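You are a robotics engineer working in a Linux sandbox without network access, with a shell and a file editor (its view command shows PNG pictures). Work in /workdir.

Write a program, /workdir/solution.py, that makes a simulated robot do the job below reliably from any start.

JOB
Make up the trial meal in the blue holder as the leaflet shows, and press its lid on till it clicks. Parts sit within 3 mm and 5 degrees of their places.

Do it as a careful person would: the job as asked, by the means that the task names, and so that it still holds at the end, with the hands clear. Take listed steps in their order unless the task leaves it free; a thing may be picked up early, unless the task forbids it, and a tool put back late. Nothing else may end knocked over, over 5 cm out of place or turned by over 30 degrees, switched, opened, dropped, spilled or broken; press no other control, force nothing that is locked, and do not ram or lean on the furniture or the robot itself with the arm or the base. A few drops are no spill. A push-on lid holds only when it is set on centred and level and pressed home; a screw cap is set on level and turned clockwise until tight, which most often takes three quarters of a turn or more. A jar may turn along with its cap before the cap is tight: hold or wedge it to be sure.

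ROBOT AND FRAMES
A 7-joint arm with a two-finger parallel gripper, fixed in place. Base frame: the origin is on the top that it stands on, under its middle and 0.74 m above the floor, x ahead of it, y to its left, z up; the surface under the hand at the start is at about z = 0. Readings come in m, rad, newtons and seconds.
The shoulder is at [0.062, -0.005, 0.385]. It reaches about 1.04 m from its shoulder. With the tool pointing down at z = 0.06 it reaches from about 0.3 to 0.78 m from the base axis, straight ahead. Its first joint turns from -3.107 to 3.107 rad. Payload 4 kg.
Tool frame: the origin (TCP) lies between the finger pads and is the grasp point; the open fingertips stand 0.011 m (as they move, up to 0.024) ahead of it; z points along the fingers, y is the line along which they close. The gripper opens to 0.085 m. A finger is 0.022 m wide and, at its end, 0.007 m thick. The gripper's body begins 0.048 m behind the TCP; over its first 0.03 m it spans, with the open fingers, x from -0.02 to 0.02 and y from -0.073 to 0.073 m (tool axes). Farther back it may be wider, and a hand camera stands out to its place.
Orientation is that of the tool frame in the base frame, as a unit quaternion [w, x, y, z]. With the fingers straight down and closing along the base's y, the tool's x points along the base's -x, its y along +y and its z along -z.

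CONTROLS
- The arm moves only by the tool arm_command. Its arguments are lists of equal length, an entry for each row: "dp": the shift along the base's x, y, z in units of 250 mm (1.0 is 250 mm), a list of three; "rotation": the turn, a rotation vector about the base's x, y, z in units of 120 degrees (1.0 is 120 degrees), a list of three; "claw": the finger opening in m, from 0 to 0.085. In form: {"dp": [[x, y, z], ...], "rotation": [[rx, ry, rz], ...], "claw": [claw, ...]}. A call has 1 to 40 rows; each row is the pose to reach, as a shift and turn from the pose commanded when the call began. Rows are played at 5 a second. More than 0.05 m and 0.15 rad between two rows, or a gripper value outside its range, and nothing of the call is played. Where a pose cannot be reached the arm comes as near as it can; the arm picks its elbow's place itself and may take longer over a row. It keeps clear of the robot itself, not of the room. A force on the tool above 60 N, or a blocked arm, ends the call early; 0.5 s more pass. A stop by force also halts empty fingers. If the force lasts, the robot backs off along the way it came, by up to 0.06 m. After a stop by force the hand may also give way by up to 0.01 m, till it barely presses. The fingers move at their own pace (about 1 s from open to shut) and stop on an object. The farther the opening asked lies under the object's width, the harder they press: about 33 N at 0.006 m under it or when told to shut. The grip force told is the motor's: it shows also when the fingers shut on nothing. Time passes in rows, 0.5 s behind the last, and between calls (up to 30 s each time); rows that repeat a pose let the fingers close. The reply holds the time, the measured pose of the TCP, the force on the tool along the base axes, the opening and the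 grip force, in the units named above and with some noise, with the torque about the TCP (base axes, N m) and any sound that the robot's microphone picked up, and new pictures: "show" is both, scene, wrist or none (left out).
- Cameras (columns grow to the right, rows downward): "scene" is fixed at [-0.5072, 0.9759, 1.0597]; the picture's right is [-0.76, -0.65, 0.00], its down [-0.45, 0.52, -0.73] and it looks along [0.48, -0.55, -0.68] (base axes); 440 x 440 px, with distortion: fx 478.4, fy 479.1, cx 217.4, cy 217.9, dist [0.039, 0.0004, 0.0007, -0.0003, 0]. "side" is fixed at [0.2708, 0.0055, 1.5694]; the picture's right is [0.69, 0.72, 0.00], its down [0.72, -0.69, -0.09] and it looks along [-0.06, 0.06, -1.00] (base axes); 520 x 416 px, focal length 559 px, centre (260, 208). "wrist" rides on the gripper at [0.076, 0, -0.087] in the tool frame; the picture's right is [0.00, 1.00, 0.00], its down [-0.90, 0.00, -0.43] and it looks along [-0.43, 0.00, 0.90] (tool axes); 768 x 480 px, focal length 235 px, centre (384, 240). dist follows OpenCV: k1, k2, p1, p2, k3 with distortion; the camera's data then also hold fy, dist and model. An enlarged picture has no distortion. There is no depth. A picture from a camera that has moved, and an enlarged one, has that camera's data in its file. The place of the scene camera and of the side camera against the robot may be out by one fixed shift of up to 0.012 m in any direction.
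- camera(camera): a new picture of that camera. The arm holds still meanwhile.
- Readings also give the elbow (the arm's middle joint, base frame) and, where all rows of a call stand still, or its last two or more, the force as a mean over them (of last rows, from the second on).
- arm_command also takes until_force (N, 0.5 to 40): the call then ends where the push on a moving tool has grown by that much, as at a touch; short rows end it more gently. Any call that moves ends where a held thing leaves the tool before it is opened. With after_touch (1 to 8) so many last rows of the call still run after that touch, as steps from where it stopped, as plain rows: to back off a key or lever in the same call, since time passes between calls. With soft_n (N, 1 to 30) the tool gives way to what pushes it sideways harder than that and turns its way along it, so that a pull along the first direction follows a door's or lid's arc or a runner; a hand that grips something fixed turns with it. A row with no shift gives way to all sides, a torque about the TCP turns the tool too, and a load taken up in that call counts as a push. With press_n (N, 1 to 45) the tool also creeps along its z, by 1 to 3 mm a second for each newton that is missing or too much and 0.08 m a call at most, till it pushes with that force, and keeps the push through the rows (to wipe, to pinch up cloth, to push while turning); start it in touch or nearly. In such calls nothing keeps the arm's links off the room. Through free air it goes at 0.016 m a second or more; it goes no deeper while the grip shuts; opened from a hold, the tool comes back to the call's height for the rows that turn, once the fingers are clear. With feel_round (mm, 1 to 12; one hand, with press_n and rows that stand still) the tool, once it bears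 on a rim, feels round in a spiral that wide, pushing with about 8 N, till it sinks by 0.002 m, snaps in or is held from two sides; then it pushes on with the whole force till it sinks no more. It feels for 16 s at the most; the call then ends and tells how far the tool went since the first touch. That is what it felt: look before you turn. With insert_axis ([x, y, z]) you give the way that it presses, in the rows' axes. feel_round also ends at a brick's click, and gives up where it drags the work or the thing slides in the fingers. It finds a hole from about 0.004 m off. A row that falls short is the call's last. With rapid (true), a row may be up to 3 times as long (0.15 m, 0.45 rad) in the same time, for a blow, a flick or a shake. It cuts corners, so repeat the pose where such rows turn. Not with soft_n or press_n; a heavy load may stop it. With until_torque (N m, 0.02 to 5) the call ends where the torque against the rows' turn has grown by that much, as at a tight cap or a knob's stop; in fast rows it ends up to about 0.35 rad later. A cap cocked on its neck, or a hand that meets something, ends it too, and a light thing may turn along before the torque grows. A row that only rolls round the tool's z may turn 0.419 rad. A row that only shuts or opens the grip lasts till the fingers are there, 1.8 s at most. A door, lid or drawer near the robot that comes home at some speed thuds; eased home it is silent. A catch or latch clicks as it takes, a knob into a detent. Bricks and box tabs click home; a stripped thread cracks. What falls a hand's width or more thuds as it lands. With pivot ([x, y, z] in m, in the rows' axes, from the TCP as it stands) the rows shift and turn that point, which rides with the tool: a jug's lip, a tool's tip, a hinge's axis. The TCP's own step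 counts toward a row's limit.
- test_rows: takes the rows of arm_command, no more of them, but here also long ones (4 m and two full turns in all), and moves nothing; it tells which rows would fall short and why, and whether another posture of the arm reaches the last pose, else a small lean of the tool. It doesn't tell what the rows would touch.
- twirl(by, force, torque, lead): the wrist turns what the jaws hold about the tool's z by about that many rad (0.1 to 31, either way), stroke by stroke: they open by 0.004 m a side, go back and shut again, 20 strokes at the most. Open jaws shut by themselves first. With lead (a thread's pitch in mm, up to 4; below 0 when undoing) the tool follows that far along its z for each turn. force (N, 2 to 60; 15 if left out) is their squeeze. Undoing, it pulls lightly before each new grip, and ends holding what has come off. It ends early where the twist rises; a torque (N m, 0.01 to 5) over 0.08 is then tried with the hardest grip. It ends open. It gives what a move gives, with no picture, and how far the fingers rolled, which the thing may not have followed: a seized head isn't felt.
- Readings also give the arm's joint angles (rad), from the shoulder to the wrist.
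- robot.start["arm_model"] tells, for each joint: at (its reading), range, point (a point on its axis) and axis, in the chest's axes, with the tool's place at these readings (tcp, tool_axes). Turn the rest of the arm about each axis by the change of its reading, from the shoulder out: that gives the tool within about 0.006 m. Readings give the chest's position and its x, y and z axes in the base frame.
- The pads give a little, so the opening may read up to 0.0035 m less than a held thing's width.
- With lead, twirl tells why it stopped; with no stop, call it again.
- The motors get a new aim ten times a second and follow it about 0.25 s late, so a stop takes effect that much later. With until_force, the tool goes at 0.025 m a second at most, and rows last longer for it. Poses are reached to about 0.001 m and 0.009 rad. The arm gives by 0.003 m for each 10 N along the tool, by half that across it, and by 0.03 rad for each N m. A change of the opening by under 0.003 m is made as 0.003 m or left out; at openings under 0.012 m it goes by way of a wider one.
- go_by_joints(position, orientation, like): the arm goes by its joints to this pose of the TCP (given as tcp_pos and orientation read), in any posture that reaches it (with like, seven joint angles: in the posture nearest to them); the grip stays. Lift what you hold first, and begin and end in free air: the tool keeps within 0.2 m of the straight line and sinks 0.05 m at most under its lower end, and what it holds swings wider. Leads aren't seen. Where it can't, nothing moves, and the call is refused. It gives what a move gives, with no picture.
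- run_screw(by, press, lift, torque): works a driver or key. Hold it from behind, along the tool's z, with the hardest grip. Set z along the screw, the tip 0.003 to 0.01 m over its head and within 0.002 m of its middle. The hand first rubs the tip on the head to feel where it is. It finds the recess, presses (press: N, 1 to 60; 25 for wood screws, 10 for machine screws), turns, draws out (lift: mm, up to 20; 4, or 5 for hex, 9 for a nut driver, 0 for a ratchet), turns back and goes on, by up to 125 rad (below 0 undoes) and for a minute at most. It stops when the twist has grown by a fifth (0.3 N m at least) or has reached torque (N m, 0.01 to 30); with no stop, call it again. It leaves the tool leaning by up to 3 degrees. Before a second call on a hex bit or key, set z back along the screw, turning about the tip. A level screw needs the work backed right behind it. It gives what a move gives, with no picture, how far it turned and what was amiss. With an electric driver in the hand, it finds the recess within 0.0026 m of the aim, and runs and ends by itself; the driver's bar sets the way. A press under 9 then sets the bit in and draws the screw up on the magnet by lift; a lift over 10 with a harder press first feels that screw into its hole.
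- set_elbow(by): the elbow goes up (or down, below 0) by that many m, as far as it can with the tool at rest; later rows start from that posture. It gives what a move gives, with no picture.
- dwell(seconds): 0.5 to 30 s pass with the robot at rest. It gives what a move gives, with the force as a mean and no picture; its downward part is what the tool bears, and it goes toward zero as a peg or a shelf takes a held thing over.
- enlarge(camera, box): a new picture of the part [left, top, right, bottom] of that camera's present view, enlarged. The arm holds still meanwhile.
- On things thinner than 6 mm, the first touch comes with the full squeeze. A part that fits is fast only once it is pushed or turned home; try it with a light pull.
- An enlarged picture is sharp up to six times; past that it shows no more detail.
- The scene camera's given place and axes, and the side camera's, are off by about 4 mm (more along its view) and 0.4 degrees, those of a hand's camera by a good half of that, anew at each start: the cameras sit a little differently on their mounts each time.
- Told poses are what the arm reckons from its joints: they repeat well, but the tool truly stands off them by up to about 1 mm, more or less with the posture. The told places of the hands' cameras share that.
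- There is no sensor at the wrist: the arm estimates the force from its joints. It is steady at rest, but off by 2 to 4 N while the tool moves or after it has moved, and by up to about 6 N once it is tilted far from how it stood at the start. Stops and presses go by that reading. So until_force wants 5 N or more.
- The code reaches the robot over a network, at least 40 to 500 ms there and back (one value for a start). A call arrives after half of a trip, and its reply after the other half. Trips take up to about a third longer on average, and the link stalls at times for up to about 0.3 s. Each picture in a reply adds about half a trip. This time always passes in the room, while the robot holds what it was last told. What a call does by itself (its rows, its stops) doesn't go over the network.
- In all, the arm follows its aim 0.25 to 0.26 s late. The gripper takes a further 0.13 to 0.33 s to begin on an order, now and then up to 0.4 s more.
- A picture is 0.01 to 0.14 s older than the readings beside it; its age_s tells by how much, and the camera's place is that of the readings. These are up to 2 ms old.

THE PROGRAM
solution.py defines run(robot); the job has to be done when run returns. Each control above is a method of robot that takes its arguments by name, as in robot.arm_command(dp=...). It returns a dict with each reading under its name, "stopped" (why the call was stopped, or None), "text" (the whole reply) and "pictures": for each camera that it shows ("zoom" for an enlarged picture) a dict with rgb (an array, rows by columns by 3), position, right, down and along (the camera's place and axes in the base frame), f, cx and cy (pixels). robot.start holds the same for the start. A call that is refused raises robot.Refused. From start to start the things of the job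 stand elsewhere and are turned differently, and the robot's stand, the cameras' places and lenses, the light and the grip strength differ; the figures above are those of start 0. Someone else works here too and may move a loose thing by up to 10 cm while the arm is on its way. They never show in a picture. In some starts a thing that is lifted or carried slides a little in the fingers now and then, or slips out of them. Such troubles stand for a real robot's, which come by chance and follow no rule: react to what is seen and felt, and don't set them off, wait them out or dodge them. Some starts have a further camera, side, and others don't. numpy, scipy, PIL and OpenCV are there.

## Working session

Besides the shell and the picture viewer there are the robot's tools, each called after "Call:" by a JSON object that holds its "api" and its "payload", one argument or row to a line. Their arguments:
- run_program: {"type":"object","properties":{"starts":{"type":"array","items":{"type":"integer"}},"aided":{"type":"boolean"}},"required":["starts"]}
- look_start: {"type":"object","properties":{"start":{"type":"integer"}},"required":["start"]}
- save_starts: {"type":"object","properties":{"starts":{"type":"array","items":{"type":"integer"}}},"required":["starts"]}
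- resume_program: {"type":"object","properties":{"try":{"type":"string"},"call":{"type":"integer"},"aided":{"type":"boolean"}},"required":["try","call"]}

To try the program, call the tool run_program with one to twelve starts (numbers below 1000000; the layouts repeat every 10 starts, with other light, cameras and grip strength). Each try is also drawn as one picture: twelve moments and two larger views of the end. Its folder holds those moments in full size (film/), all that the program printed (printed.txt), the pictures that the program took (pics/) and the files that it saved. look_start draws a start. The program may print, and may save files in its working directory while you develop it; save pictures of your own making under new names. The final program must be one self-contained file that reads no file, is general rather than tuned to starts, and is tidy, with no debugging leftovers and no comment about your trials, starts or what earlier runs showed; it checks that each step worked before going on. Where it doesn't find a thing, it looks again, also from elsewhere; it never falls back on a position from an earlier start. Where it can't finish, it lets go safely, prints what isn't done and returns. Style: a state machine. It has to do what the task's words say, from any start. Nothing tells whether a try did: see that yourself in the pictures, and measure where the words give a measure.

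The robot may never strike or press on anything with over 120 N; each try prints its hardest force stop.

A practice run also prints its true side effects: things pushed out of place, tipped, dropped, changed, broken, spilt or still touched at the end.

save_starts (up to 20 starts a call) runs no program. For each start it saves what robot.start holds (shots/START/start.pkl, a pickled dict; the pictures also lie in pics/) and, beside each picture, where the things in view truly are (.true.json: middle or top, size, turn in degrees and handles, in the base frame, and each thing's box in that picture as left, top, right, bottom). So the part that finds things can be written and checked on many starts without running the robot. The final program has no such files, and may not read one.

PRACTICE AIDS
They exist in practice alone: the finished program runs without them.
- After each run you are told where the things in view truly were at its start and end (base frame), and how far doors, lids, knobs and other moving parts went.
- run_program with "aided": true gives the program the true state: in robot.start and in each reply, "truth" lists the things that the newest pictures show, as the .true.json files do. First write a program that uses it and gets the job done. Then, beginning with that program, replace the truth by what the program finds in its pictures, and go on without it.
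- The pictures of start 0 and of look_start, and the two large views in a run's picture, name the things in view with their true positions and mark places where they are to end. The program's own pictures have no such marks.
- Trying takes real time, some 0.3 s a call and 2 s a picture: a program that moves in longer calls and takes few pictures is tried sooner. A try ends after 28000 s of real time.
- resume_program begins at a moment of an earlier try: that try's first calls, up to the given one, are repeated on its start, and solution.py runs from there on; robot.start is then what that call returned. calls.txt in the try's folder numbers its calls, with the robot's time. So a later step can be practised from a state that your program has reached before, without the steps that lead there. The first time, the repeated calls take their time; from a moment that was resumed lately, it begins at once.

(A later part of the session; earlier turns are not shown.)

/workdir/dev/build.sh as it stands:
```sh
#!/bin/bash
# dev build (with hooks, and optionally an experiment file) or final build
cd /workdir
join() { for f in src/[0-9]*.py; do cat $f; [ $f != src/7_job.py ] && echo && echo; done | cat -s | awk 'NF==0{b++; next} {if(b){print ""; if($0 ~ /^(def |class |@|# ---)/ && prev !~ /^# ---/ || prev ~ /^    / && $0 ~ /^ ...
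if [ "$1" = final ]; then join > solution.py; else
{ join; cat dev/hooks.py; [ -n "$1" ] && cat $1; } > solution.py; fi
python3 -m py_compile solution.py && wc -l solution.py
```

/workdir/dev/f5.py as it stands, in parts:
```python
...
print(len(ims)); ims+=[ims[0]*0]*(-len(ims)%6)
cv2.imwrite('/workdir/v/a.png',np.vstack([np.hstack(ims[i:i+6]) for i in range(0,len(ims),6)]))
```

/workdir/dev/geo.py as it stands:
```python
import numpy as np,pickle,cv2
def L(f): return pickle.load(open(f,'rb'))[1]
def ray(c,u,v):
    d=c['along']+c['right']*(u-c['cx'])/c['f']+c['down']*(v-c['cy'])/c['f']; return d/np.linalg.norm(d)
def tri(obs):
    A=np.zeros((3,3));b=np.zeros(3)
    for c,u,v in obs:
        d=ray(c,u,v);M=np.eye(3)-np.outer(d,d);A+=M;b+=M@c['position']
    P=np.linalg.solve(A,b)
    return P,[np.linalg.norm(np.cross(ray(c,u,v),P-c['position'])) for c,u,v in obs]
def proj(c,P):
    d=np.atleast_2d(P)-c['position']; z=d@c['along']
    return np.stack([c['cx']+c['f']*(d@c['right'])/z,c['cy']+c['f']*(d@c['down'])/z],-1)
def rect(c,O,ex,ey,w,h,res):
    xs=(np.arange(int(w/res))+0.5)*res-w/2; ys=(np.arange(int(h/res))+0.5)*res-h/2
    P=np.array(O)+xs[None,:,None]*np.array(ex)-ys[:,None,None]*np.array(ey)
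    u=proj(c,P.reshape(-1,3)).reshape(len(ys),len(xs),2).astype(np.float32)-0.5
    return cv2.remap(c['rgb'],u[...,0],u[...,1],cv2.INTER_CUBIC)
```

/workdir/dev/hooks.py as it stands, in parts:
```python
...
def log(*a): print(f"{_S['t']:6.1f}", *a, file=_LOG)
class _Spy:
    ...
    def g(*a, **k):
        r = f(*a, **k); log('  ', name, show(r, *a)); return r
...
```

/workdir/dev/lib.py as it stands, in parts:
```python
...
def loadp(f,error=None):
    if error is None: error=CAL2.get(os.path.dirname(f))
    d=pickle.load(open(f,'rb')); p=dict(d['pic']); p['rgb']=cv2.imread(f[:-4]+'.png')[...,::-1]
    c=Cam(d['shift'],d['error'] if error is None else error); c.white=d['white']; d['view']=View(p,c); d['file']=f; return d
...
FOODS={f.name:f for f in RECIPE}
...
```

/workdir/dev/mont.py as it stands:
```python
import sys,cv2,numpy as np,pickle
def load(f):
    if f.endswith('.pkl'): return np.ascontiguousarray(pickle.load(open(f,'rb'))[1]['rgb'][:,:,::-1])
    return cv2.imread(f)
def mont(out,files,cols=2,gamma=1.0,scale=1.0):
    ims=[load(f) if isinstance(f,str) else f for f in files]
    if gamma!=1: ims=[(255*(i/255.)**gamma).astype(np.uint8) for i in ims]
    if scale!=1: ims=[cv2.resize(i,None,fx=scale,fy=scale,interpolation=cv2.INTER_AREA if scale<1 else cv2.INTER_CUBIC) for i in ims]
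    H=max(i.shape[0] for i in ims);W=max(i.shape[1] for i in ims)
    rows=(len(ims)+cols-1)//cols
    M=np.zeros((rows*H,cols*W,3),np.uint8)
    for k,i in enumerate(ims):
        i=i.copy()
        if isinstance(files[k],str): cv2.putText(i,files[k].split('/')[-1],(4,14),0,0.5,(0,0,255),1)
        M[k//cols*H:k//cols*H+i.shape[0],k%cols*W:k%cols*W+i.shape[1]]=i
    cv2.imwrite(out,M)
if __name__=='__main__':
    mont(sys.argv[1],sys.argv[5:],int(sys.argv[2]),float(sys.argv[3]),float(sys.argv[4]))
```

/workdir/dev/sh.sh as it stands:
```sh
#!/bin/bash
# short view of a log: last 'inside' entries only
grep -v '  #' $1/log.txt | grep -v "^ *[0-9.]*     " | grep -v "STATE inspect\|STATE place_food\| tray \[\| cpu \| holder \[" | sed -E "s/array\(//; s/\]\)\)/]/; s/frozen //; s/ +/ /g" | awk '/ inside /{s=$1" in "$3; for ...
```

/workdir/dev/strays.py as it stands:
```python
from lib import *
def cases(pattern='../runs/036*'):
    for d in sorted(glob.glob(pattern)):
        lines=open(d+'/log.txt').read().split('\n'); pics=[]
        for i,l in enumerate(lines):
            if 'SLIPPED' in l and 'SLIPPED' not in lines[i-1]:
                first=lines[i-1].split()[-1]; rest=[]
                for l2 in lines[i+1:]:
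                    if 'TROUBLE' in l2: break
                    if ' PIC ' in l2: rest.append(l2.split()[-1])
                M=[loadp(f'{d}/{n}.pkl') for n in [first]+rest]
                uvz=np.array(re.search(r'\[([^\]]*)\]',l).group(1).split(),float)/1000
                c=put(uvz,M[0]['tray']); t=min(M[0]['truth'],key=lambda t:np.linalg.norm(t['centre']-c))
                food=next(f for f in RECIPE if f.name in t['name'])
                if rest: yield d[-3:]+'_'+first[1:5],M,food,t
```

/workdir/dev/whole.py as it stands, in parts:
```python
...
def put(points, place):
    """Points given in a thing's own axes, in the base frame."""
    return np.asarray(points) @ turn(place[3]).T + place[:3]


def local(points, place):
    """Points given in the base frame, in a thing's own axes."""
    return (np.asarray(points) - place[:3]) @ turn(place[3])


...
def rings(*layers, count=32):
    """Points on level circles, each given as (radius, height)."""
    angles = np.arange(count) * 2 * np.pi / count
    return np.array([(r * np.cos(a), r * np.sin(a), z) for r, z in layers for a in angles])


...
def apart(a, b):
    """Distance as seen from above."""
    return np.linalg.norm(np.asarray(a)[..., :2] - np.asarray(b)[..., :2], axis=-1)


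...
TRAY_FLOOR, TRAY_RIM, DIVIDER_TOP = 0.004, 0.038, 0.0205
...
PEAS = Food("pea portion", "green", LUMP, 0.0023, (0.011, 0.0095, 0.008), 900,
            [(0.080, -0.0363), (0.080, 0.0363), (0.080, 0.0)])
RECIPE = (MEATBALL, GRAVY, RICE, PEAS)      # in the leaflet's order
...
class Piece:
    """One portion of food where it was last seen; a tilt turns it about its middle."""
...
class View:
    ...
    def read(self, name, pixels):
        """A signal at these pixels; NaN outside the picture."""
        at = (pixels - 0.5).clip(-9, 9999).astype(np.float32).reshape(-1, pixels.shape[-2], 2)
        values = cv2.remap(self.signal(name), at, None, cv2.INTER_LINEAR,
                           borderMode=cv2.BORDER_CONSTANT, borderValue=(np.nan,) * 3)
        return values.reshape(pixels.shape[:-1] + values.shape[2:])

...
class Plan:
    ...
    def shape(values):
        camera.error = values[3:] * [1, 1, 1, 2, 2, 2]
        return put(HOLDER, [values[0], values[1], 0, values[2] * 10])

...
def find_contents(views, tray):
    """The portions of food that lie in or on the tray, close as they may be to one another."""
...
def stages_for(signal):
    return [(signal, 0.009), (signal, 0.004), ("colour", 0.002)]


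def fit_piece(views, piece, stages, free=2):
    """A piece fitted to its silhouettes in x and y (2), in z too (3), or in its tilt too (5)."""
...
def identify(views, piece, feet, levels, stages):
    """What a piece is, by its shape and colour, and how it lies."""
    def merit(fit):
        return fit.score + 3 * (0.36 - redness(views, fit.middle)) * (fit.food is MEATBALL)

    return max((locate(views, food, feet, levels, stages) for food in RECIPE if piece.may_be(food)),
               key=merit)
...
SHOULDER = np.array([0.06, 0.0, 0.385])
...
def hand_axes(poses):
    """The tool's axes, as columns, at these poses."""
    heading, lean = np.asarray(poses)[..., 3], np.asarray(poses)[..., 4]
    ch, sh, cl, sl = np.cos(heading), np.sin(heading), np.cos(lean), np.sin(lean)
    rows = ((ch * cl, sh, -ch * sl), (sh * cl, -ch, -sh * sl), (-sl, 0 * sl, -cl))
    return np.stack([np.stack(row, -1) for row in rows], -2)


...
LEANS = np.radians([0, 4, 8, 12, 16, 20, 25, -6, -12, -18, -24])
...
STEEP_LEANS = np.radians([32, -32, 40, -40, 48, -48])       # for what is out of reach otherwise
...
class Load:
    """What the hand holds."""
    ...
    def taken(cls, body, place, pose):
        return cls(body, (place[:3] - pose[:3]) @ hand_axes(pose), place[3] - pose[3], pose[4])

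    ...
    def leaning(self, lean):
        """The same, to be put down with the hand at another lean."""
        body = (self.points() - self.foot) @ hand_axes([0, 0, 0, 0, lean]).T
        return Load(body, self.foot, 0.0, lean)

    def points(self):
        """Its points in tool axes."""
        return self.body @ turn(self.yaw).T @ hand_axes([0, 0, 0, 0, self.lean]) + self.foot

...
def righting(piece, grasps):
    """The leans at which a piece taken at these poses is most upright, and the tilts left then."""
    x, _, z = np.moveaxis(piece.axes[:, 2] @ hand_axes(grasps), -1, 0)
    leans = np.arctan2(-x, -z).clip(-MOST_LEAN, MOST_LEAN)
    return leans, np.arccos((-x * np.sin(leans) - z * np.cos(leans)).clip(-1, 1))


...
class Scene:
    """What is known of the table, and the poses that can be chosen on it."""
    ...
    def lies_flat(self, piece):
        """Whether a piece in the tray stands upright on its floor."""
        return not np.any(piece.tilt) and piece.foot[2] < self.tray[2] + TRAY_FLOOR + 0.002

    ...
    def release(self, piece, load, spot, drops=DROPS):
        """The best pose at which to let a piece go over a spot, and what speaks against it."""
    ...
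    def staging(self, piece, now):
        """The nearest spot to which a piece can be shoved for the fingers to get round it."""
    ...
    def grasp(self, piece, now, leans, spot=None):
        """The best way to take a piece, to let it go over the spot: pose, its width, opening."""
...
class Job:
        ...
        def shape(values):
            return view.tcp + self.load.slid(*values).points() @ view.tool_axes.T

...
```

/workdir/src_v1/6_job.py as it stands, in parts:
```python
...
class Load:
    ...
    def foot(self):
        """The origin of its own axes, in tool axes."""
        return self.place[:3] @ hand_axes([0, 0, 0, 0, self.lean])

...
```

```bash
cd /workdir; grep -h "carry_food" runs/031_start54/log.txt runs/031_start58/log.txt | cut -c1-100 | tail -32 | awk '{print $5,$6,$7,$8,$9,$10,$11}' | tr '\n' ';'; cd dev; cat > g1.py <<'E'
from strays import *
n=0
for name,M,food,t0 in cases():
    n+=1
    if n%2!=int(sys.argv[1]): continue
    m=M[0]; views=[x['view'] for x in M]; v=views[0]; tray=m['tray']; floor=tray[2]+TRAY_FLOOR
    sc=Scene(m['holder'],m['leaflet'],tray,m['lid']); sc.inside=find_contents([v],tray)
    for p in sc.inside:
        p.foot[2]=floor; p.foot=fit_piece([v],p,[(p.food.on_black,0.005),('colour',0.0025)]).foot
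    p=min(sc.inside,key=lambda p:apart(p.foot,t0['centre']))
    sight=v.eye-p.middle; feet=p.foot+np.outer([0.002,0.016,0.03],sight/sight[2])
    f=identify(views,p,feet,p.foot[2:],stages_for(p.food.on_black)); p.food,p.foot,p.tilt=f.food,f.foot,f.tilt
    t1=time.time(); g=sc.grasp(p,m['pose'],np.r_[LEANS,STEEP_LEANS]); s=f"{name} {p.food.name[:5]} uv {(local(p.middle,tray)*1000).round()} tilt {np.degrees(np.hypot(*p.tilt)):.0f} flat {sc.lies_flat(p)} "
    if g:
        ln,left=righting(p,g[0]); load=Load.taken(p.body-p.foot,np.r_[p.foot,0],g[0]); load.foot[1]=0; load=load.leaning(ln)
        spot=put((0.0,-0.16,0),m['holder']) if apart(put((0.0,-0.16,0),m['holder']),SHOULDER)>0.3 else np.array([0.42,-0.1,0]); spot=np.array([0.42,-0.2,0.])
        rel,cost=sc.release(p,load,spot)
        s+=f"grasp lean {np.degrees(g[0][4]):.0f} w {g[1]*1000:.0f} open {g[2]*1000:.0f} right {np.degrees(ln):.0f} left {np.degrees(left):.0f} cost {cost:.1f}"
        if rel is not None: s+=f" drop {1000*((rel[:3]+load.points()@hand_axes(rel).T)[:,2].min()):.1f}"
    else:
        st=sc.staging(p,m['pose']); s+=f"NO GRASP staging {None if st is None else (local(st,tray)*1000).round()}"
    print(s,f'{time.time()-t1:.0f}s',flush=True)
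E
python3 g1.py 0 > /tmp/g0 2>&1 & sleep 2; python3 g1.py 1 > /tmp/g1 2>&1; wait; echo; cat /tmp/g0 /tmp/g1
```

```text
0.0] drop 4.5 hd 0 lean -6;0.0] drop 2.5 hd 135 lean 8;0.0] drop 3.5 hd 150 lean 8;0.0] drop 0.5 hd 90 lean 0;0.0] drop 2.5 hd 90 lean 0;0.0] drop 12.5 hd 90 lean 0;-0.0] drop 0.5 hd 90 lean 8;0.0] drop 9.5 hd 105 lean 12;0.0] drop 12.5 hd 105 lean 8;0.0] drop 4.5 hd 105 lean 16;0.0] drop 3.5 hd 75 lean 12;0.0] drop 23.0 hd 135 lean 25;-23.0] drop 0.5 hd -180 lean 25;0.0] drop 12.5 hd 165 lean 16;0.0] drop 5.5 hd -180 lean 16;0.0] drop 2.5 hd 135 lean 8;0.0] drop 2.5 hd 150 lean 0;0.0] drop 0.5 hd 90 lean 0;0.0] drop 2.5 hd 90 lean 0;0.0] drop 13.5 hd 90 lean 0;-0.0] drop 0.5 hd 90 lean 8;0.0] drop 9.5 hd 105 lean 16;0.0] drop 10.5 hd 105 lean 8;0.0] drop 3.5 hd 105 lean 16;0.0] drop 4.5 hd 75 lean 12;0.0] drop 23.0 hd 135 lean 25;-23.0] drop 0.5 hd -180 lean 25;0.0] drop 13.5 hd 165 lean 16;
100_0451 pea p uv [ 4. 12. 41.] tilt 11 flat False grasp lean 4 w 31 open 47 right 15 left 1 cost 0.0 drop 0.5 0s
101_0427 rice  uv [-39.  39.  48.] tilt 0 flat False grasp lean 0 w 47 open 63 right -0 left 0 cost 0.4 drop 0.5 0s
101_0880 pea p uv [-35.  22.  39.] tilt 58 flat False grasp lean 0 w 31 open 47 right 41 left 16 cost 1.1 drop 0.5 0s
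102_0348 rice  uv [31. 23. 26.] tilt 89 flat False grasp lean 8 w 24 open 40 right 41 left 83 cost 0.0 drop 0.5 2s
103_0408 gravy uv [36. 32. 13.] tilt 0 flat True NO GRASP staging [36. 22.  4.] 25s
104_0397 gravy uv [-37.  23.  37.] tilt 48 flat False grasp lean 4 w 30 open 46 right 41 left 11 cost 0.0 drop 0.5 0s
104_0589 rice  uv [73. 28. 27.] tilt 43 flat False NO GRASP staging [65. 15. 15.] 6s
105_0431 rice  uv [-38. -24.  40.] tilt 15 flat False grasp lean 0 w 47 open 63 right 15 left 2 cost 1.9 drop 0.5 0s
106_0270 gravy uv [77. 32. 18.] tilt 94 flat False NO GRASP staging [64. 40.  9.] 13s
106_0431 gravy uv [19. 31. 18.] tilt 94 flat False NO GRASP staging [19. 21.  8.] 10s
100_0399 pea p uv [ 73. -38.  19.] tilt 90 flat False NO GRASP staging [ 73. -13.   8.] 9s
100_0503 pea p uv [37. 58. 48.] tilt 0 flat False grasp lean 0 w 31 open 47 right -0 left 0 cost 0.0 drop 0.5 0s
101_0641 pea p uv [-86.   0.  51.] tilt 46 flat False grasp lean 0 w 31 open 47 right 41 left 6 cost 1.1 drop 0.5 0s
102_0293 gravy uv [-45.  48.  46.] tilt 12 flat False grasp lean 0 w 30 open 46 right 12 left 0 cost 0.0 drop 0.5 0s
102_0839 pea p uv [-12. -21.  38.] tilt 18 flat False grasp lean 4 w 31 open 47 right 22 left 2 cost 0.0 drop 0.5 0s
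103_0501 rice  uv [ 82. -10.  34.] tilt 56 flat False grasp lean 20 w 47 open 63 right -36 left 0 cost 0.5 drop 0.5 0s
104_0478 rice  uv [-27. -16.  40.] tilt 16 flat False grasp lean 8 w 47 open 63 right 24 left 0 cost 0.0 drop 0.5 0s
105_0237 gravy uv [80. 24. 18.] tilt 93 flat False NO GRASP staging [80. 14.  8.] 13s
105_0501 pea p uv [-5. 17. 38.] tilt 52 flat False grasp lean 12 w 31 open 47 right -40 left 0 cost 0.5 drop 0.5 0s
106_0326 gravy uv [32.  8. 18.] tilt 93 flat False grasp lean -6 w 30 open 46 right 41 left 45 cost 3.3 drop 2.5 2s
```

```bash
cd /workdir; dev/build.sh dev/stress1.py
```

```text
2048 solution.py
```

Call:
{"api": "run_program", "payload": {
  "starts": [110,111,114,115],
  "aided": true
}}

```text
start 110: the program ran to its end; ended at 2523 s after 979 calls; force stops 0; side effects: none; picture: runs/037_start110/film.png
truly, at the start (base frame, m): four-part tray middle [0.199, 0.423, 0.019], turned 1.0 degrees; frozen meatball middle [0.106, 0.678, 0.025], turned 57.0 degrees; frozen meatball middle [0.127, 0.619, 0.025], turned 115.0 degrees; frozen meatball middle [0.354, 0.442, 0.015], turned -57.0 degrees; frozen meatball middle [0.418, 0.423, 0.015], turned 11.0 degrees; frozen meatball middle [0.011, 0.453, 0.015], turned 4.0 degrees; frozen meatball middle [0.509, 0.543, 0.015], turned -48.0 degrees; gravy pellet middle [0.472, -0.136, 0.01], turned -159.0 degrees; gravy pellet middle [0.43, -0.189, 0.01], turned 180.0 degrees; gravy pellet middle [0.313, -0.138, 0.02], turned 14.0 degrees; rice portion middle [0.341, -0.268, 0.02], turned -29.0 degrees; rice portion middle [0.057, -0.2, 0.012], turned -4.0 degrees; pea portion middle [0.173, -0.313, 0.011], turned 148.0 degrees; pea portion middle [0.455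, -0.242, 0.011], turned -39.0 degrees; pea portion middle [0.222, -0.198, 0.021], turned 121.0 degrees; clear lid middle [0.3, -0.02, 0.013], turned 0.0 degrees
truly, at the end (base frame, m): four-part tray middle [0.241, 0.199, 0.027], turned -90.0 degrees; frozen meatball middle [0.28, 0.282, 0.026], turned 146.0 degrees; frozen meatball middle [0.279, 0.215, 0.027], turned 28.0 degrees; frozen meatball middle [0.245, 0.248, 0.027], turned -68.0 degrees; frozen meatball middle [0.278, 0.249, 0.027], turned 32.0 degrees; frozen meatball middle [0.244, 0.215, 0.027], turned -31.0 degrees; frozen meatball middle [0.245, 0.281, 0.027], turned 3.0 degrees; gravy pellet middle [0.213, 0.248, 0.026], turned -89.0 degrees; gravy pellet middle [0.204, 0.214, 0.022], turned -152.0 degrees; gravy pellet middle [0.206, 0.283, 0.022], turned 48.0 degrees; rice portion middle [0.341, -0.268, 0.02], turned -29.0 degrees; rice portion middle [0.057, -0.2, 0.012], turned -4.0 degrees; pea portion middle [0.173, -0.313, 0.011], turned 148.0 degrees; pea portion middle [0.455, -0.242, 0.011], turned -39.0 degrees; pea portion middle [0.222, -0.198, 0.021], turned 121.0 degrees; clear lid middle [0.3, -0.02, 0.013], turned 0.0 degrees
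place_food: SIMULATED slip
place_food: SIMULATED slip
fetch_food: the fingers did not shut on a meatball
place_food: SIMULATED slip
Not done: a gravy pellet lies 8.9 mm off; a rice portion is missing; a rice portion is missing; a pea portion is missing; a pea portion is missing; a pea portion is missing; the lid is not pressed home.

start 111: the program ran to its end; ended at 2102 s after 914 calls; force stops 0; side effects: none; picture: runs/037_start111/film.png
truly, at the start (base frame, m): four-part tray middle [0.499, 0.113, 0.019], turned 131.0 degrees; frozen meatball middle [0.518, 0.391, 0.015], turned 164.0 degrees; frozen meatball middle [0.632, 0.415, 0.015], turned -58.0 degrees; frozen meatball middle [0.436, -0.095, 0.015], turned 149.0 degrees; frozen meatball middle [0.345, 0.327, 0.015], turned -50.0 degrees; frozen meatball middle [0.655, 0.18, 0.025], turned -169.0 degrees; frozen meatball middle [0.738, 0.276, 0.015], turned 110.0 degrees; gravy pellet middle [0.222, -0.364, 0.01], turned -102.0 degrees; gravy pellet middle [-0.03, -0.325, 0.02], turned 156.0 degrees; gravy pellet middle [0.078, -0.385, 0.02], turned -144.0 degrees; rice portion middle [0.088, -0.509, 0.012], turned -91.0 degrees; rice portion middle [0.014, -0.243, 0.022], turned -68.0 degrees; pea portion middle [0.162, -0.474, 0.011], turned -19.0 degrees; pea portion middle [-0.121, -0.205, 0.011], turned -177.0 degrees; pea portion middle [-0.096, -0.3, 0.011], turned -17.0 degrees; clear lid middle [0.162, -0.205, 0.013], turned -45.0 degrees
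truly, at the end (base frame, m): four-part tray middle [0.312, -0.028, 0.027], turned -135.0 degrees; frozen meatball middle [0.373, -0.02, 0.027], turned 153.0 degrees; frozen meatball middle [0.397, 0.002, 0.027], turned -155.0 degrees; frozen meatball middle [0.349, 0.003, 0.027], turned 165.0 degrees; frozen meatball middle [0.326, -0.02, 0.027], turned -109.0 degrees; frozen meatball middle [0.35, -0.044, 0.027], turned 135.0 degrees; frozen meatball middle [0.373, 0.027, 0.027], turned 121.0 degrees; gravy pellet middle [0.321, 0.032, 0.021], turned -72.0 degrees; gravy pellet middle [0.344, 0.054, 0.021], turned -146.0 degrees; gravy pellet middle [0.297, 0.008, 0.021], turned -142.0 degrees; rice portion middle [0.309, -0.069, 0.024], turned -61.0 degrees; rice portion middle [0.27, -0.031, 0.024], turned -10.0 degrees; pea portion middle [0.255, -0.086, 0.023], turned 96.0 degrees; pea portion middle [0.281, -0.112, 0.029], turned -29.0 degrees; pea portion middle [0.229, -0.059, 0.023], turned 134.0 degrees; clear lid middle [0.312, -0.028, 0.052], turned 45.0 degrees
fetch_food: a meatball is not where it was
place_food: SIMULATED slip
place_food: SIMULATED slip
place_food: SIMULATED slip
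nudge: the fingers met something on their way down
nudge: the fingers met something on their way down
nudge: the fingers met something on their way down
nudge: the fingers met something on their way down
The meal is made up and closed.

start 114: the program ran to its end; ended at 1543 s after 726 calls; force stops 0; side effects: none; picture: runs/037_start114/film.png
truly, at the start (base frame, m): four-part tray middle [0.327, 0.353, 0.019], turned -177.0 degrees; frozen meatball middle [0.079, 0.238, 0.015], turned -180.0 degrees; frozen meatball middle [-0.002, 0.465, 0.015], turned 32.0 degrees; frozen meatball middle [0.342, 0.703, 0.015], turned 86.0 degrees; frozen meatball middle [0.455, 0.595, 0.015], turned 158.0 degrees; frozen meatball middle [0.13, 0.362, 0.015], turned 72.0 degrees; frozen meatball middle [0.055, 0.509, 0.015], turned 114.0 degrees; gravy pellet middle [0.21, -0.288, 0.02], turned 18.0 degrees; gravy pellet middle [0.236, -0.379, 0.01], turned -77.0 degrees; gravy pellet middle [0.257, -0.271, 0.02], turned 89.0 degrees; rice portion middle [0.516, -0.226, 0.012], turned -51.0 degrees; rice portion middle [0.195, -0.212, 0.022], turned -124.0 degrees; pea portion middle [0.326, -0.371, 0.011], turned 70.0 degrees; pea portion middle [0.342, -0.264, 0.021], turned -51.0 degrees; pea portion middle [0.387, 0.051, 0.011], turned 107.0 degrees; clear lid middle [0.293, -0.075, 0.013], turned -6.0 degrees
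truly, at the end (base frame, m): four-part tray middle [0.24, 0.149, 0.027], turned -90.0 degrees; frozen meatball middle [0.278, 0.166, 0.027], turned 90.0 degrees; frozen meatball middle [0.244, 0.165, 0.027], turned -15.0 degrees; frozen meatball middle [0.244, 0.231, 0.027], turned -81.0 degrees; frozen meatball middle [0.277, 0.232, 0.027], turned 107.0 degrees; frozen meatball middle [0.276, 0.199, 0.027], turned 174.0 degrees; frozen meatball middle [0.245, 0.199, 0.027], turned 70.0 degrees; gravy pellet middle [0.204, 0.231, 0.021], turned 45.0 degrees; gravy pellet middle [0.204, 0.198, 0.021], turned -2.0 degrees; gravy pellet middle [0.204, 0.164, 0.021], turned 149.0 degrees; rice portion middle [0.268, 0.119, 0.024], turned -36.0 degrees; rice portion middle [0.213, 0.118, 0.024], turned -35.0 degrees; pea portion middle [0.241, 0.069, 0.023], turned -170.0 degrees; pea portion middle [0.278, 0.07, 0.023], turned 90.0 degrees; pea portion middle [0.205, 0.067, 0.023], turned 106.0 degrees; clear lid middle [0.24, 0.149, 0.052], turned 90.0 degrees
place_food: SIMULATED slip
place_food: SIMULATED slip
place_food: SIMULATED slip
The meal is made up and closed.

start 115: the program ran to its end; ended at 1800 s after 756 calls; force stops 0; side effects: none; picture: runs/037_start115/film.png
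truly, at the start (base frame, m): four-part tray middle [0.493, 0.236, 0.019], turned 137.0 degrees; frozen meatball middle [0.761, 0.24, 0.025], turned 92.0 degrees; frozen meatball middle [0.656, 0.497, 0.015], turned 178.0 degrees; frozen meatball middle [0.665, 0.032, 0.015], turned 150.0 degrees; frozen meatball middle [0.738, 0.437, 0.015], turned -96.0 degrees; frozen meatball middle [0.772, 0.148, 0.014], turned 38.0 degrees; frozen meatball middle [0.468, 0.501, 0.015], turned -179.0 degrees; gravy pellet middle [0.114, -0.439, 0.01], turned 74.0 degrees; gravy pellet middle [0.07, -0.247, 0.02], turned -65.0 degrees; gravy pellet middle [0.092, -0.304, 0.02], turned 136.0 degrees; rice portion middle [0.244, -0.448, 0.012], turned 53.0 degrees; rice portion middle [0.112, -0.203, 0.022], turned -42.0 degrees; pea portion middle [0.411, -0.149, 0.011], turned -42.0 degrees; pea portion middle [-0.054, -0.225, 0.011], turned 72.0 degrees; pea portion middle [0.315, -0.399, 0.011], turned 86.0 degrees; clear lid middle [0.264, -0.168, 0.013], turned -46.0 degrees
truly, at the end (base frame, m): four-part tray middle [0.382, 0.041, 0.027], turned -135.0 degrees; frozen meatball middle [0.421, 0.027, 0.026], turned 23.0 degrees; frozen meatball middle [0.467, 0.073, 0.027], turned 101.0 degrees; frozen meatball middle [0.396, 0.049, 0.027], turned 146.0 degrees; frozen meatball middle [0.442, 0.097, 0.027], turned -81.0 degrees; frozen meatball middle [0.443, 0.048, 0.027], turned -174.0 degrees; frozen meatball middle [0.42, 0.073, 0.027], turned 138.0 degrees; gravy pellet middle [0.39, 0.102, 0.021], turned 120.0 degrees; gravy pellet middle [0.414, 0.124, 0.021], turned -19.0 degrees; gravy pellet middle [0.367, 0.079, 0.021], turned 180.0 degrees; rice portion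 middle [0.378, 0.001, 0.024], turned 97.0 degrees; rice portion middle [0.341, 0.039, 0.024], turned -11.0 degrees; pea portion middle [0.351, -0.041, 0.023], turned 29.0 degrees; pea portion middle [0.3, 0.011, 0.023], turned -125.0 degrees; pea portion middle [0.326, -0.016, 0.023], turned -20.0 degrees; clear lid middle [0.382, 0.041, 0.052], turned 45.0 degrees
place_food: SIMULATED slip
place_food: SIMULATED slip
place_food: SIMULATED slip
The meal is made up and closed.
```

```bash
cd /workdir; dev/sh.sh runs/037_start110 | sed -n '/SLIP PLAN/,$p' | grep -v "STATE fetch_food\|slide\| piece \[" | cut -c1-150 | head -120
```

```text
 133.8 SLIP PLAN [np.int64(1), np.int64(3), np.int64(8)]
 137.3 carry_food off [0.0, 0.0] drop 2.5 hd -180 lean 0
147.0 in 1 m0[0.4,0.9]
 177.4 TROUBLE place_food SIMULATED slip
 177.4 STATE recover ('meatball', [0.106 , 0.6784, 0.01 ]
 178.8 STATE survey ('meatball', [0.106 , 0.6784, 0.01 ]
243.1 in 2 m1[102.3,-38.5]
 243.1 STATE examine ('meatball', [0.2401, 0.1799, 0.012 ]
 260.7 identify 5 meatball z 27 tilt 0 score 0.86 | truth meatball tilt 32 err [-0. 0. -1.] uv [19.9, -0.5]
 291.6 carry_food off [23.0, 0.0] drop 0.5 hd 90 lean -6
300.0 in 2 m1[30.6,-16.5]
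 300.0 STATE examine ('meatball', [0.2615, 0.2518, 0.012 ]
 312.8 identify 5 meatball z 27 tilt 0 score 0.87 | truth meatball tilt 105 err [ 0. -0. 1.] uv [-51.9, 21.0]
 312.8 STATE nudge ('meatball', [0.2614, 0.2519, 0.012 ]
344.7 in 2 m0[-1.1,1.5] m1[1.5,0.9]
 344.7 STATE nudge ('meatball', [0.2461, 0.2835, 0.012 ]
366.0 in 2 m0[-0.4,-1.9]
 366.0 STATE nudge ('meatball', [0.2424, 0.2828, 0.012 ]
391.2 in 2 m0[-0.3,-0.2]
 426.8 carry_food off [0.0, 0.0] drop 2.5 hd 90 lean 0
436.7 in 3 m2[1.0,0.4]
 436.7 STATE nudge ('meatball', [0.2793, 0.2814, 0.012 ]
455.6 in 3
 485.6 TROUBLE place_food SIMULATED slip
 485.6 STATE recover ('meatball', [0.418 , 0.4233, 0. ]
 487.0 STATE survey ('meatball', [0.418 , 0.4233, 0. ]
543.8 in 4 m1[-0.6,1.0] m3[-5.7,-7.0]
 543.8 STATE examine ('meatball', [0.2716, 0.2549, 0.012 ]
 555.7 identify 5 meatball z 27 tilt 0 score 0.93 | truth meatball tilt 1 err [-0. 0. 0.] uv [-54.0, 31.8]
 555.7 STATE nudge ('meatball', [0.2718, 0.2545, 0.012 ]
588.6 in 4 m3[-4.8,0.0]
 588.6 STATE nudge ('meatball', [0.2785, 0.2539, 0.012 ]
608.8 in 4 m3[2.5,0.1]
 608.8 STATE nudge ('meatball', [0.2794, 0.2134, 0.012 ]
629.4 in 4 m2[0.4,0.2]
 629.4 STATE nudge ('meatball', [0.2785, 0.2461, 0.012 ]
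647.8 in 4 m3[-1.0,-0.0]
 684.0 carry_food off [0.0, 0.0] drop 2.5 hd 135 lean 0
692.7 in 5 m4[0.6,0.1]
 719.0 TROUBLE fetch_food the fingers did not shut on a meatball
 719.0 STATE recover ('meatball', [0.0115, 0.4526, 0. ]
 721.1 STATE survey ('meatball', [0.0115, 0.4526, 0. ]
773.0 in 5
 809.8 carry_food off [0.0, 0.0] drop 2.5 hd 135 lean 4
818.5 in 6 m5[0.2,-0.6]
 846.4 carry_food off [26.0, -0.0] drop 0.5 hd 90 lean 0
854.7 in 7 g0[26.1,0.3]
 854.7 STATE nudge ('gravy pellet', [0.2051, 0.2556, 0.012 ]
879.8 in 7 g0[0.7,0.6]
 915.7 carry_food off [0.0, 0.0] drop 6.5 hd 90 lean 0
923.6 in 8 g1[0.8,-0.2]
 962.9 TROUBLE place_food SIMULATED slip
 962.9 STATE recover ('gravy pellet', [ 0.4719, -0.1369, 0. ]
 964.3 STATE survey ('gravy pellet', [ 0.4719, -0.1369, 0. ]
1024.5 in 9 g2[-5.7,3.7]
1024.5 STATE examine ('gravy pellet', [0.2084, 0.254 , 0.012 ]
1039.0 identify 5 gravy pellet z 25 tilt 95 score 0.94 | truth gravy pellet tilt 94 err [ 1. -0. -1.] uv [-53.1, -30.4]
1039.0 STATE nudge ('gravy pellet', [0.2107, 0.253 , 0.0158]
1085.9 in 9
1085.9 STATE examine ('gravy pellet', [0.2088, 0.254 , 0.012 ]
1100.4 identify 5 gravy pellet z 25 tilt 95 score 0.94 | truth gravy pellet tilt 94 err [ 1. 0. -1.] uv [-53.1, -30.3]
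1100.4 STATE nudge ('gravy pellet', [0.2109, 0.2531, 0.016 ]
1148.2 in 9 g0[-1.2,1.3]
1148.2 STATE examine ('gravy pellet', [0.2093, 0.2536, 0.012 ]
1162.7 identify 5 gravy pellet z 26 tilt 95 score 0.95 | truth gravy pellet tilt 94 err [ 1. -0. -0.] uv [-53.1, -30.3]
1162.7 STATE nudge ('gravy pellet', [0.2106, 0.253 , 0.0161]
1210.1 in 9
1210.1 STATE examine ('gravy pellet', [0.2094, 0.2532, 0.012 ]
1227.8 identify 5 gravy pellet z 26 tilt 94 score 0.97 | truth gravy pellet tilt 94 err [-0. -0. -0.] uv [-53.1, -29.3]
1227.8 STATE nudge ('gravy pellet', [0.211 , 0.253 , 0.0164]
1277.1 in 9
1277.1 STATE examine ('gravy pellet', [0.2089, 0.2536, 0.012 ]
1291.6 identify 5 gravy pellet z 26 tilt 94 score 0.96 | truth gravy pellet tilt 94 err [ 0. 0. -0.] uv [-53.1, -29.4]
1291.6 STATE nudge ('gravy pellet', [0.2114, 0.2531, 0.0163]
1331.0 in 9
1331.0 STATE examine ('gravy pellet', [0.209 , 0.2539, 0.012 ]
1345.5 identify 5 gravy pellet z 26 tilt 94 score 0.97 | truth gravy pellet tilt 94 err [ 1. 0. -0.] uv [-53.1, -30.3]
1345.5 STATE nudge ('gravy pellet', [0.2106, 0.2531, 0.0161]
1387.6 in 9
1387.6 STATE examine ('gravy pellet', [0.2095, 0.2535, 0.012 ]
1402.2 identify 5 gravy pellet z 26 tilt 94 score 0.96 | truth gravy pellet tilt 94 err [-0. 0. -0.] uv [-53.1, -29.3]
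1402.2 STATE nudge ('gravy pellet', [0.2108, 0.253 , 0.0162]
1442.0 in 9 g2[-5.4,6.1]
1442.0 STATE examine ('gravy pellet', [0.2108, 0.2536, 0.012 ]
1459.8 identify 5 gravy pellet z 26 tilt 94 score 0.98 | truth gravy pellet tilt 94 err [ 0. 0. -0.] uv [-53.1, -29.3]
1459.8 STATE nudge ('gravy pellet', [0.2111, 0.2531, 0.0163]
1502.5 in 9
1502.5 STATE examine ('gravy pellet', [0.2107, 0.254 , 0.012 ]
1517.0 identify 5 gravy pellet z 26 tilt 93 score 0.98 | truth gravy pellet tilt 94 err [ 0. 0. -0.] uv [-53.1, -29.4]
1517.0 STATE nudge ('gravy pellet', [0.2113, 0.2532, 0.0163]
1569.4 in 9
1569.4 STATE examine ('gravy pellet', [0.2106, 0.2537, 0.012 ]
1583.8 identify 5 gravy pellet z 26 tilt 93 score 0.96 | truth gravy pellet tilt 94 err [ 0. -0. -0.] uv [-53.1, -29.3]
1583.8 STATE nudge ('gravy pellet', [0.2112, 0.253 , 0.0161]
1636.2 in 9
1636.2 STATE examine ('gravy pellet', [0.2097, 0.2537, 0.012 ]
1650.7 identify 5 gravy pellet z 26 tilt 94 score 0.97 | truth gravy pellet tilt 94 err [ 0. -0. -0.] uv [-53.1, -29.3]
1650.7 STATE nudge ('gravy pellet', [0.2113, 0.2529, 0.0163]
1700.1 in 9
1700.1 STATE examine ('gravy pellet', [0.2103, 0.2537, 0.012 ]
1717.7 identify 5 gravy pellet z 26 tilt 94 score 0.97 | truth gravy pellet tilt 94 err [ 0. 0. -0.] uv [-53.1, -29.4]
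1717.7 STATE nudge ('gravy pellet', [0.2114, 0.2531, 0.0162]
1767.0 in 9
1767.0 STATE examine ('gravy pellet', [0.2091, 0.2536, 0.012 ]
1781.6 identify 5 gravy pellet z 26 tilt 94 score 0.96 | truth gravy pellet tilt 94 err [ 1. -0. -0.] uv [-53.1, -29.4]
1781.6 STATE nudge ('gravy pellet', [0.2116, 0.2529, 0.0161]
1831.8 in 9
1831.8 STATE examine ('gravy pellet', [0.2093, 0.2533, 0.012 ]
1846.3 identify 5 gravy pellet z 26 tilt 94 score 0.96 | truth gravy pellet tilt 94 err [ 0. -0. -0.] uv [-53.1, -29.3]
1846.3 STATE nudge ('gravy pellet', [0.2112, 0.2527, 0.0161]
1897.9 in 9
1897.9 STATE examine ('gravy pellet', [0.2104, 0.2534, 0.012 ]
1912.3 identify 5 gravy pellet z 26 tilt 94 score 0.97 | truth gravy pellet tilt 94 err [ 0. -0. 0.] uv [-53.1, -29.3]
1912.3 STATE nudge ('gravy pellet', [0.2112, 0.2526, 0.0166]
1959.4 in 9 g2[-0.0,4.6]
1959.4 STATE examine ('gravy pellet', [0.2093, 0.2481, 0.012 ]
1977.3 identify 5 gravy pellet z 26 tilt 94 score 0.99 | truth gravy pellet tilt 94 err [ 0. 0. -0.] uv [-48.1, -29.3]
1977.3 STATE nudge ('gravy pellet', [0.2113, 0.2481, 0.0165]
2026.0 in 9 g2[4.4,4.1]
2026.0 STATE examine ('gravy pellet', [0.2088, 0.2438, 0.012 ]
```

```bash
cd /workdir; dev/sh.sh runs/037_start111 | sed -n '/SLIP PLAN/,$p' | grep -v "STATE fetch_food\|slide\| piece \[\|STATE recover\|STATE survey" | cut -c1-130 | sed -n '/SIMULATED/,$p' | tail -62; ls runs/037_start110/p*examine.png | head -14 | tail -6; ls runs/037_start111/p*inspect.png | tail -3
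```

```text
 892.9 identify 5 gravy pellet z 22 tilt 180 score 0.95 | truth gravy pellet tilt 180 err [-1. -1. -1.] uv [39.9, 7.1]
 921.5 STATE put_aside ('gravy pellet', [ 0.2875, -0.0632, 0.012 ]
 927.8 carry_food off [ 0.4028 -0.1211 0. ] drop 12.7 hd 165 lean -41
938.5 in 7
 955.0 identify 2 gravy pellet z 13 tilt 98 score 0.96 | truth gravy pellet tilt 94 err [-1. -1. -1.] uv [15.9, 126.6]
 960.7 identify 2 gravy pellet z 13 tilt 97 score 1.0 | truth gravy pellet tilt 94 err [-1. -1. -1.] uv [15.9, 126.6]
 973.3 STATE put_aside ('gravy pellet', [ 0.3883, -0.1311, 0.0035]
 977.8 carry_food off [15.7, 166.5] drop 11.8 hd 165 lean -41
988.8 in 7
1028.8 TROUBLE place_food SIMULATED slip
1101.2 in 8 g1[42.4,32.8]
1101.2 STATE examine ('gravy pellet', [ 0.29 , -0.0448, 0.012 ]
1120.4 identify 5 gravy pellet z 22 tilt 180 score 0.93 | truth gravy pellet tilt 180 err [ 0. -1. -1.] uv [25.1, -3.6]
1139.3 STATE put_aside ('gravy pellet', [ 0.2914, -0.0451, 0.012 ]
1152.1 carry_food off [ 0.4028 -0.1211 0. ] drop 13.5 hd 165 lean 41
1162.8 in 7
1179.1 identify 2 gravy pellet z 14 tilt 93 score 0.96 | truth gravy pellet tilt 94 err [ 0. -1. -0.] uv [-10.9, 139.2]
1186.3 identify 2 gravy pellet z 12 tilt 94 score 1.0 | truth gravy pellet tilt 94 err [ 0. -0. -2.] uv [-10.9, 139.2]
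1203.2 STATE put_aside ('gravy pellet', [ 0.4173, -0.1204, 0.0027]
1210.1 carry_food off [15.8, 166.5] drop 11.6 hd 165 lean 41
1221.4 in 7
1257.4 carry_food off [0.0, 0.0] drop 8.5 hd 105 lean 12
1266.1 in 8 g1[1.0,-1.1]
1313.9 carry_food off [0.0, 0.0] drop 8.5 hd 90 lean 0
1322.5 in 9 g2[0.1,-0.3]
1358.4 carry_food off [0.0, 0.0] drop 4.5 hd 90 lean 16
1367.5 in 10 r0[1.2,-0.8]
1367.5 STATE nudge ('gravy pellet', [0.2953, 0.0087, 0.012 ]
1392.1 in 10
1428.8 carry_food off [0.0, 0.0] drop 2.5 hd 75 lean 8
1438.0 in 11 r1[0.4,0.1]
1478.3 TROUBLE place_food SIMULATED slip
1544.5 in 12 p1[1.8,0.2]
1544.5 STATE examine ('pea portion', [ 0.279 , -0.1119, 0.012 ]
1560.2 identify 5 pea portion z 23 tilt 0 score 0.67 | truth pea portion tilt 133 err [-0. -1. -7.] uv [80.1, 36.3]
1600.8 carry_food off [0.0, 17.0] drop 0.5 hd 165 lean 20
1612.0 in 13 p0[1.6,17.4] p1[1.8,1.8]
1612.0 STATE nudge ('pea portion', [ 0.2397, -0.0724, 0.012 ]
1643.4 in 13 p0[-0.4,-0.8]
1643.4 STATE nudge ('pea portion', [ 0.2799, -0.1131, 0.012 ]
1657.1 TROUBLE nudge the fingers met something on their way down
1726.6 in 13
1726.6 STATE nudge ('pea portion', [ 0.2794, -0.1121, 0.012 ]
1740.0 TROUBLE nudge the fingers met something on their way down
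1804.1 in 13
1804.1 STATE nudge ('pea portion', [ 0.2795, -0.112 , 0.012 ]
1814.8 TROUBLE nudge the fingers met something on their way down
1879.3 in 13
1919.0 carry_food off [0.0, 0.0] drop 12.5 hd -180 lean 25
1928.6 in 14 p1[1.8,2.2] p2[1.9,1.0]
1928.6 STATE nudge ('pea portion', [ 0.28 , -0.1133, 0.012 ]
1955.7 TROUBLE nudge the fingers met something on their way down
2027.1 in 14 p1[1.5,0.6]
2027.1 STATE nudge ('pea portion', [ 0.2535, -0.0864, 0.012 ]
2050.4 in 14 p2[0.0,0.6]
2050.4 STATE fetch_lid 
2059.0 fit lid [-0.9 -3.9] 0.93 err [ 1. -0.4] z 0.0 tilt 0 yaw -45.0
2079.9 STATE press_lid 
2090.7 lower_flat 1.1
2096.1 STATE check_lid 
2099.7 fit lid [ 0.1 -2.1] 0.93 err [-0.4 -1.9] z 0.039 tilt 0 yaw 45.0
2099.7 STATE finish 
runs/037_start110/p0262_examine.png
runs/037_start110/p0264_examine.png
runs/037_start110/p0266_examine.png
runs/037_start110/p0268_examine.png
runs/037_start110/p0488_examine.png
runs/037_start110/p0490_examine.png
runs/037_start111/p0838_inspect.png
runs/037_start111/p0876_inspect.png
runs/037_start111/p0891_inspect.png
```

```bash
cd /workdir; cat > dev/mm.py <<'E'
import sys,cv2,numpy as np
fs=sys.argv[2:]; cols=int(sys.argv[1]); W=1500//cols
ims=[]
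for f in fs:
    im=cv2.imread(f); s=min(W/im.shape[1],W*0.8/im.shape[0]); im=cv2.resize(im,None,fx=s,fy=s,interpolation=cv2.INTER_AREA); c=np.zeros((int(W*0.8)+1,W+1,3),np.uint8); c[:im.shape[0],:im.shape[1]]=im
    c=(255*(c/255)**0.8).astype(np.uint8); cv2.putText(c,f.split('/')[-1][:12],(5,20),0,0.6,(0,255,255),2); ims.append(c)
ims+=[ims[0]*0]*(-len(ims)%cols)
cv2.imwrite('/workdir/v/a.png',np.vstack([np.hstack(ims[i:i+cols]) for i in range(0,len(ims),cols)]))
E
grep "PIC" runs/037_start111/log.txt | awk '$1>1530 && $1<1562 {print $4}'; python3 dev/mm.py 4 runs/037_start110/p0488_examine.png runs/037_start110/p0490_examine.png runs/037_start110/p0492_examine.png runs/037_start110/p0494_examine.png $(grep "PIC" runs/037_start111/log.txt | awk '$1>1545 && $1<1562 {print "runs/037_start111/"$4".png"}')
```

```text
p0665_survey
p0667_inspect
p0669_examine
p0671_examine
p0673_examine
p0675_examine
```

View /workdir/v/a.png

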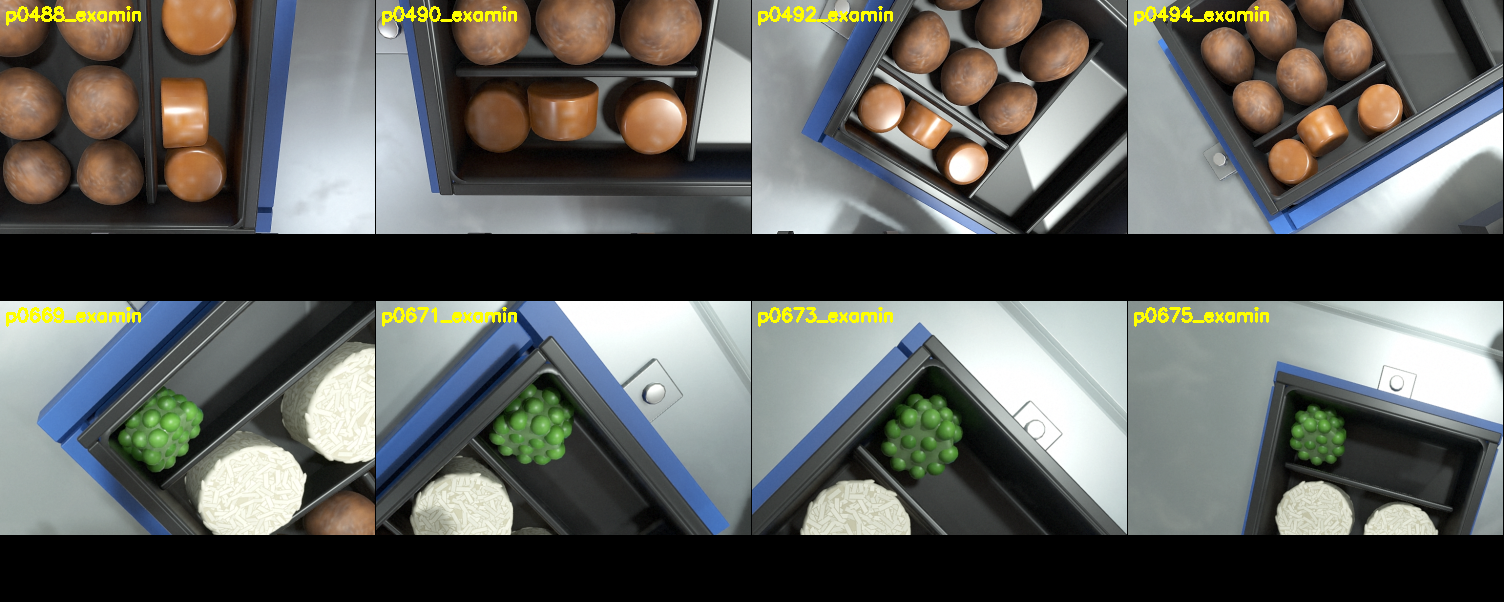

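```bash
cd /workdir/dev; cat > g2.py <<'E'
from lib import *
def exam(pattern):
    for d in sorted(glob.glob(pattern)):
        if not os.path.exists(d+'/log.txt'): continue
        last=None
        for blk in open(d+'/log.txt').read().split('STATE '):
            pics=re.findall(r'PIC (p\d+_\w+)',blk)
            if blk.startswith('inspect') and pics: last=pics[0]
            if blk.startswith('examine') and pics:
                M=[loadp(f'{d}/{p}.pkl') for p in [last]+pics]; m=M[-1]; food=FOODS[m['food']]
                t=min([t for t in m['truth'] if any(fd.name in t['name'] and fd.signal==food.signal for fd in RECIPE)],key=lambda t:apart(t['centre'],m['foot']))
                yield d[-3:]+'_'+pics[0][1:5],M,food,t
if __name__=='__main__':
  for name,M,food,t in exam('../runs/037_start111'):
    if food is not PEAS: continue
    views=[m['view'] for m in M]; p=Piece(food,M[-1]['foot']); sight=views[0].eye-p.middle; feet=p.foot+np.outer([0.002,0.016,0.03],sight/sight[2]); st=stages_for(food.on_black)
    print(name,t['tilt'],t['centre'])
    f=fit_piece(views,p,st); print('flat',f.score,(f.middle-t['centre'])*1000)
    for foot in feet:
        f=fit_piece(views,Piece(food,foot),st,3); print('loose',round(f.score,2),(f.middle-t['centre'])*1000)
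        for tilt in np.r_[rings((0.6, 0), count=6), rings((1.5, 0), count=8)[:4]][:, :2]:
            f=fit_piece(views,Piece(food,foot,tilt=tilt),st,5); print('   ',round(f.score,2),round(np.degrees(np.hypot(*f.tilt))),((f.middle-t['centre'])*1000).round(),end=';')
        print()
E
python3 g2.py
```

```text
111_0669 133 [0.28, -0.111, 0.03]
flat 0.6683333333333333 [-0.526 -0.691 -7.   ]
loose 0.71 [ 0.052 -0.187 -2.596]
    0.72 8 [ 0. -0. -1.];    0.73 52 [ 0. -1. -1.];    0.75 34 [-0. -1. -1.];    0.75 36 [-0. -1. -1.];    0.72 63 [-0. -0. -1.];    0.73 15 [ 0. -1. -2.];    0.7 100 [ 0.  0. -1.];    0.72 68 [-0.  0. -1.];    0.69 80 [ 1. -0.  1.];    0.77 74 [ 0. -0. -1.];
loose 0.7 [-0.    -0.245 -2.857]
    0.72 9 [ 0. -0. -2.];    0.73 40 [ 1. -1. -0.];    0.8 58 [ 0. -0. -0.];    0.75 37 [-0. -1. -1.];    0.71 62 [-0. -0. -1.];    0.72 3 [-0. -0. -3.];    0.72 100 [ 0.  1. -1.];    0.72 69 [-0.  0. -0.];    0.72 82 [1. 0. 1.];    0.76 74 [ 0. -0. -0.];
loose 0.73 [ 0.157 -0.08  -1.938]
    0.74 5 [ 0.  0. -1.];    0.73 6 [ 0.  0. -1.];    0.67 9 [0. 1. 0.];    0.68 17 [1. 1. 4.];    0.72 58 [ 0. -0.  3.];    0.72 44 [ 0. -0.  1.];    0.66 102 [1. 1. 1.];    0.71 73 [0. 1. 3.];    0.69 84 [1. 0. 2.];    0.75 79 [0. 0. 0.];
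```

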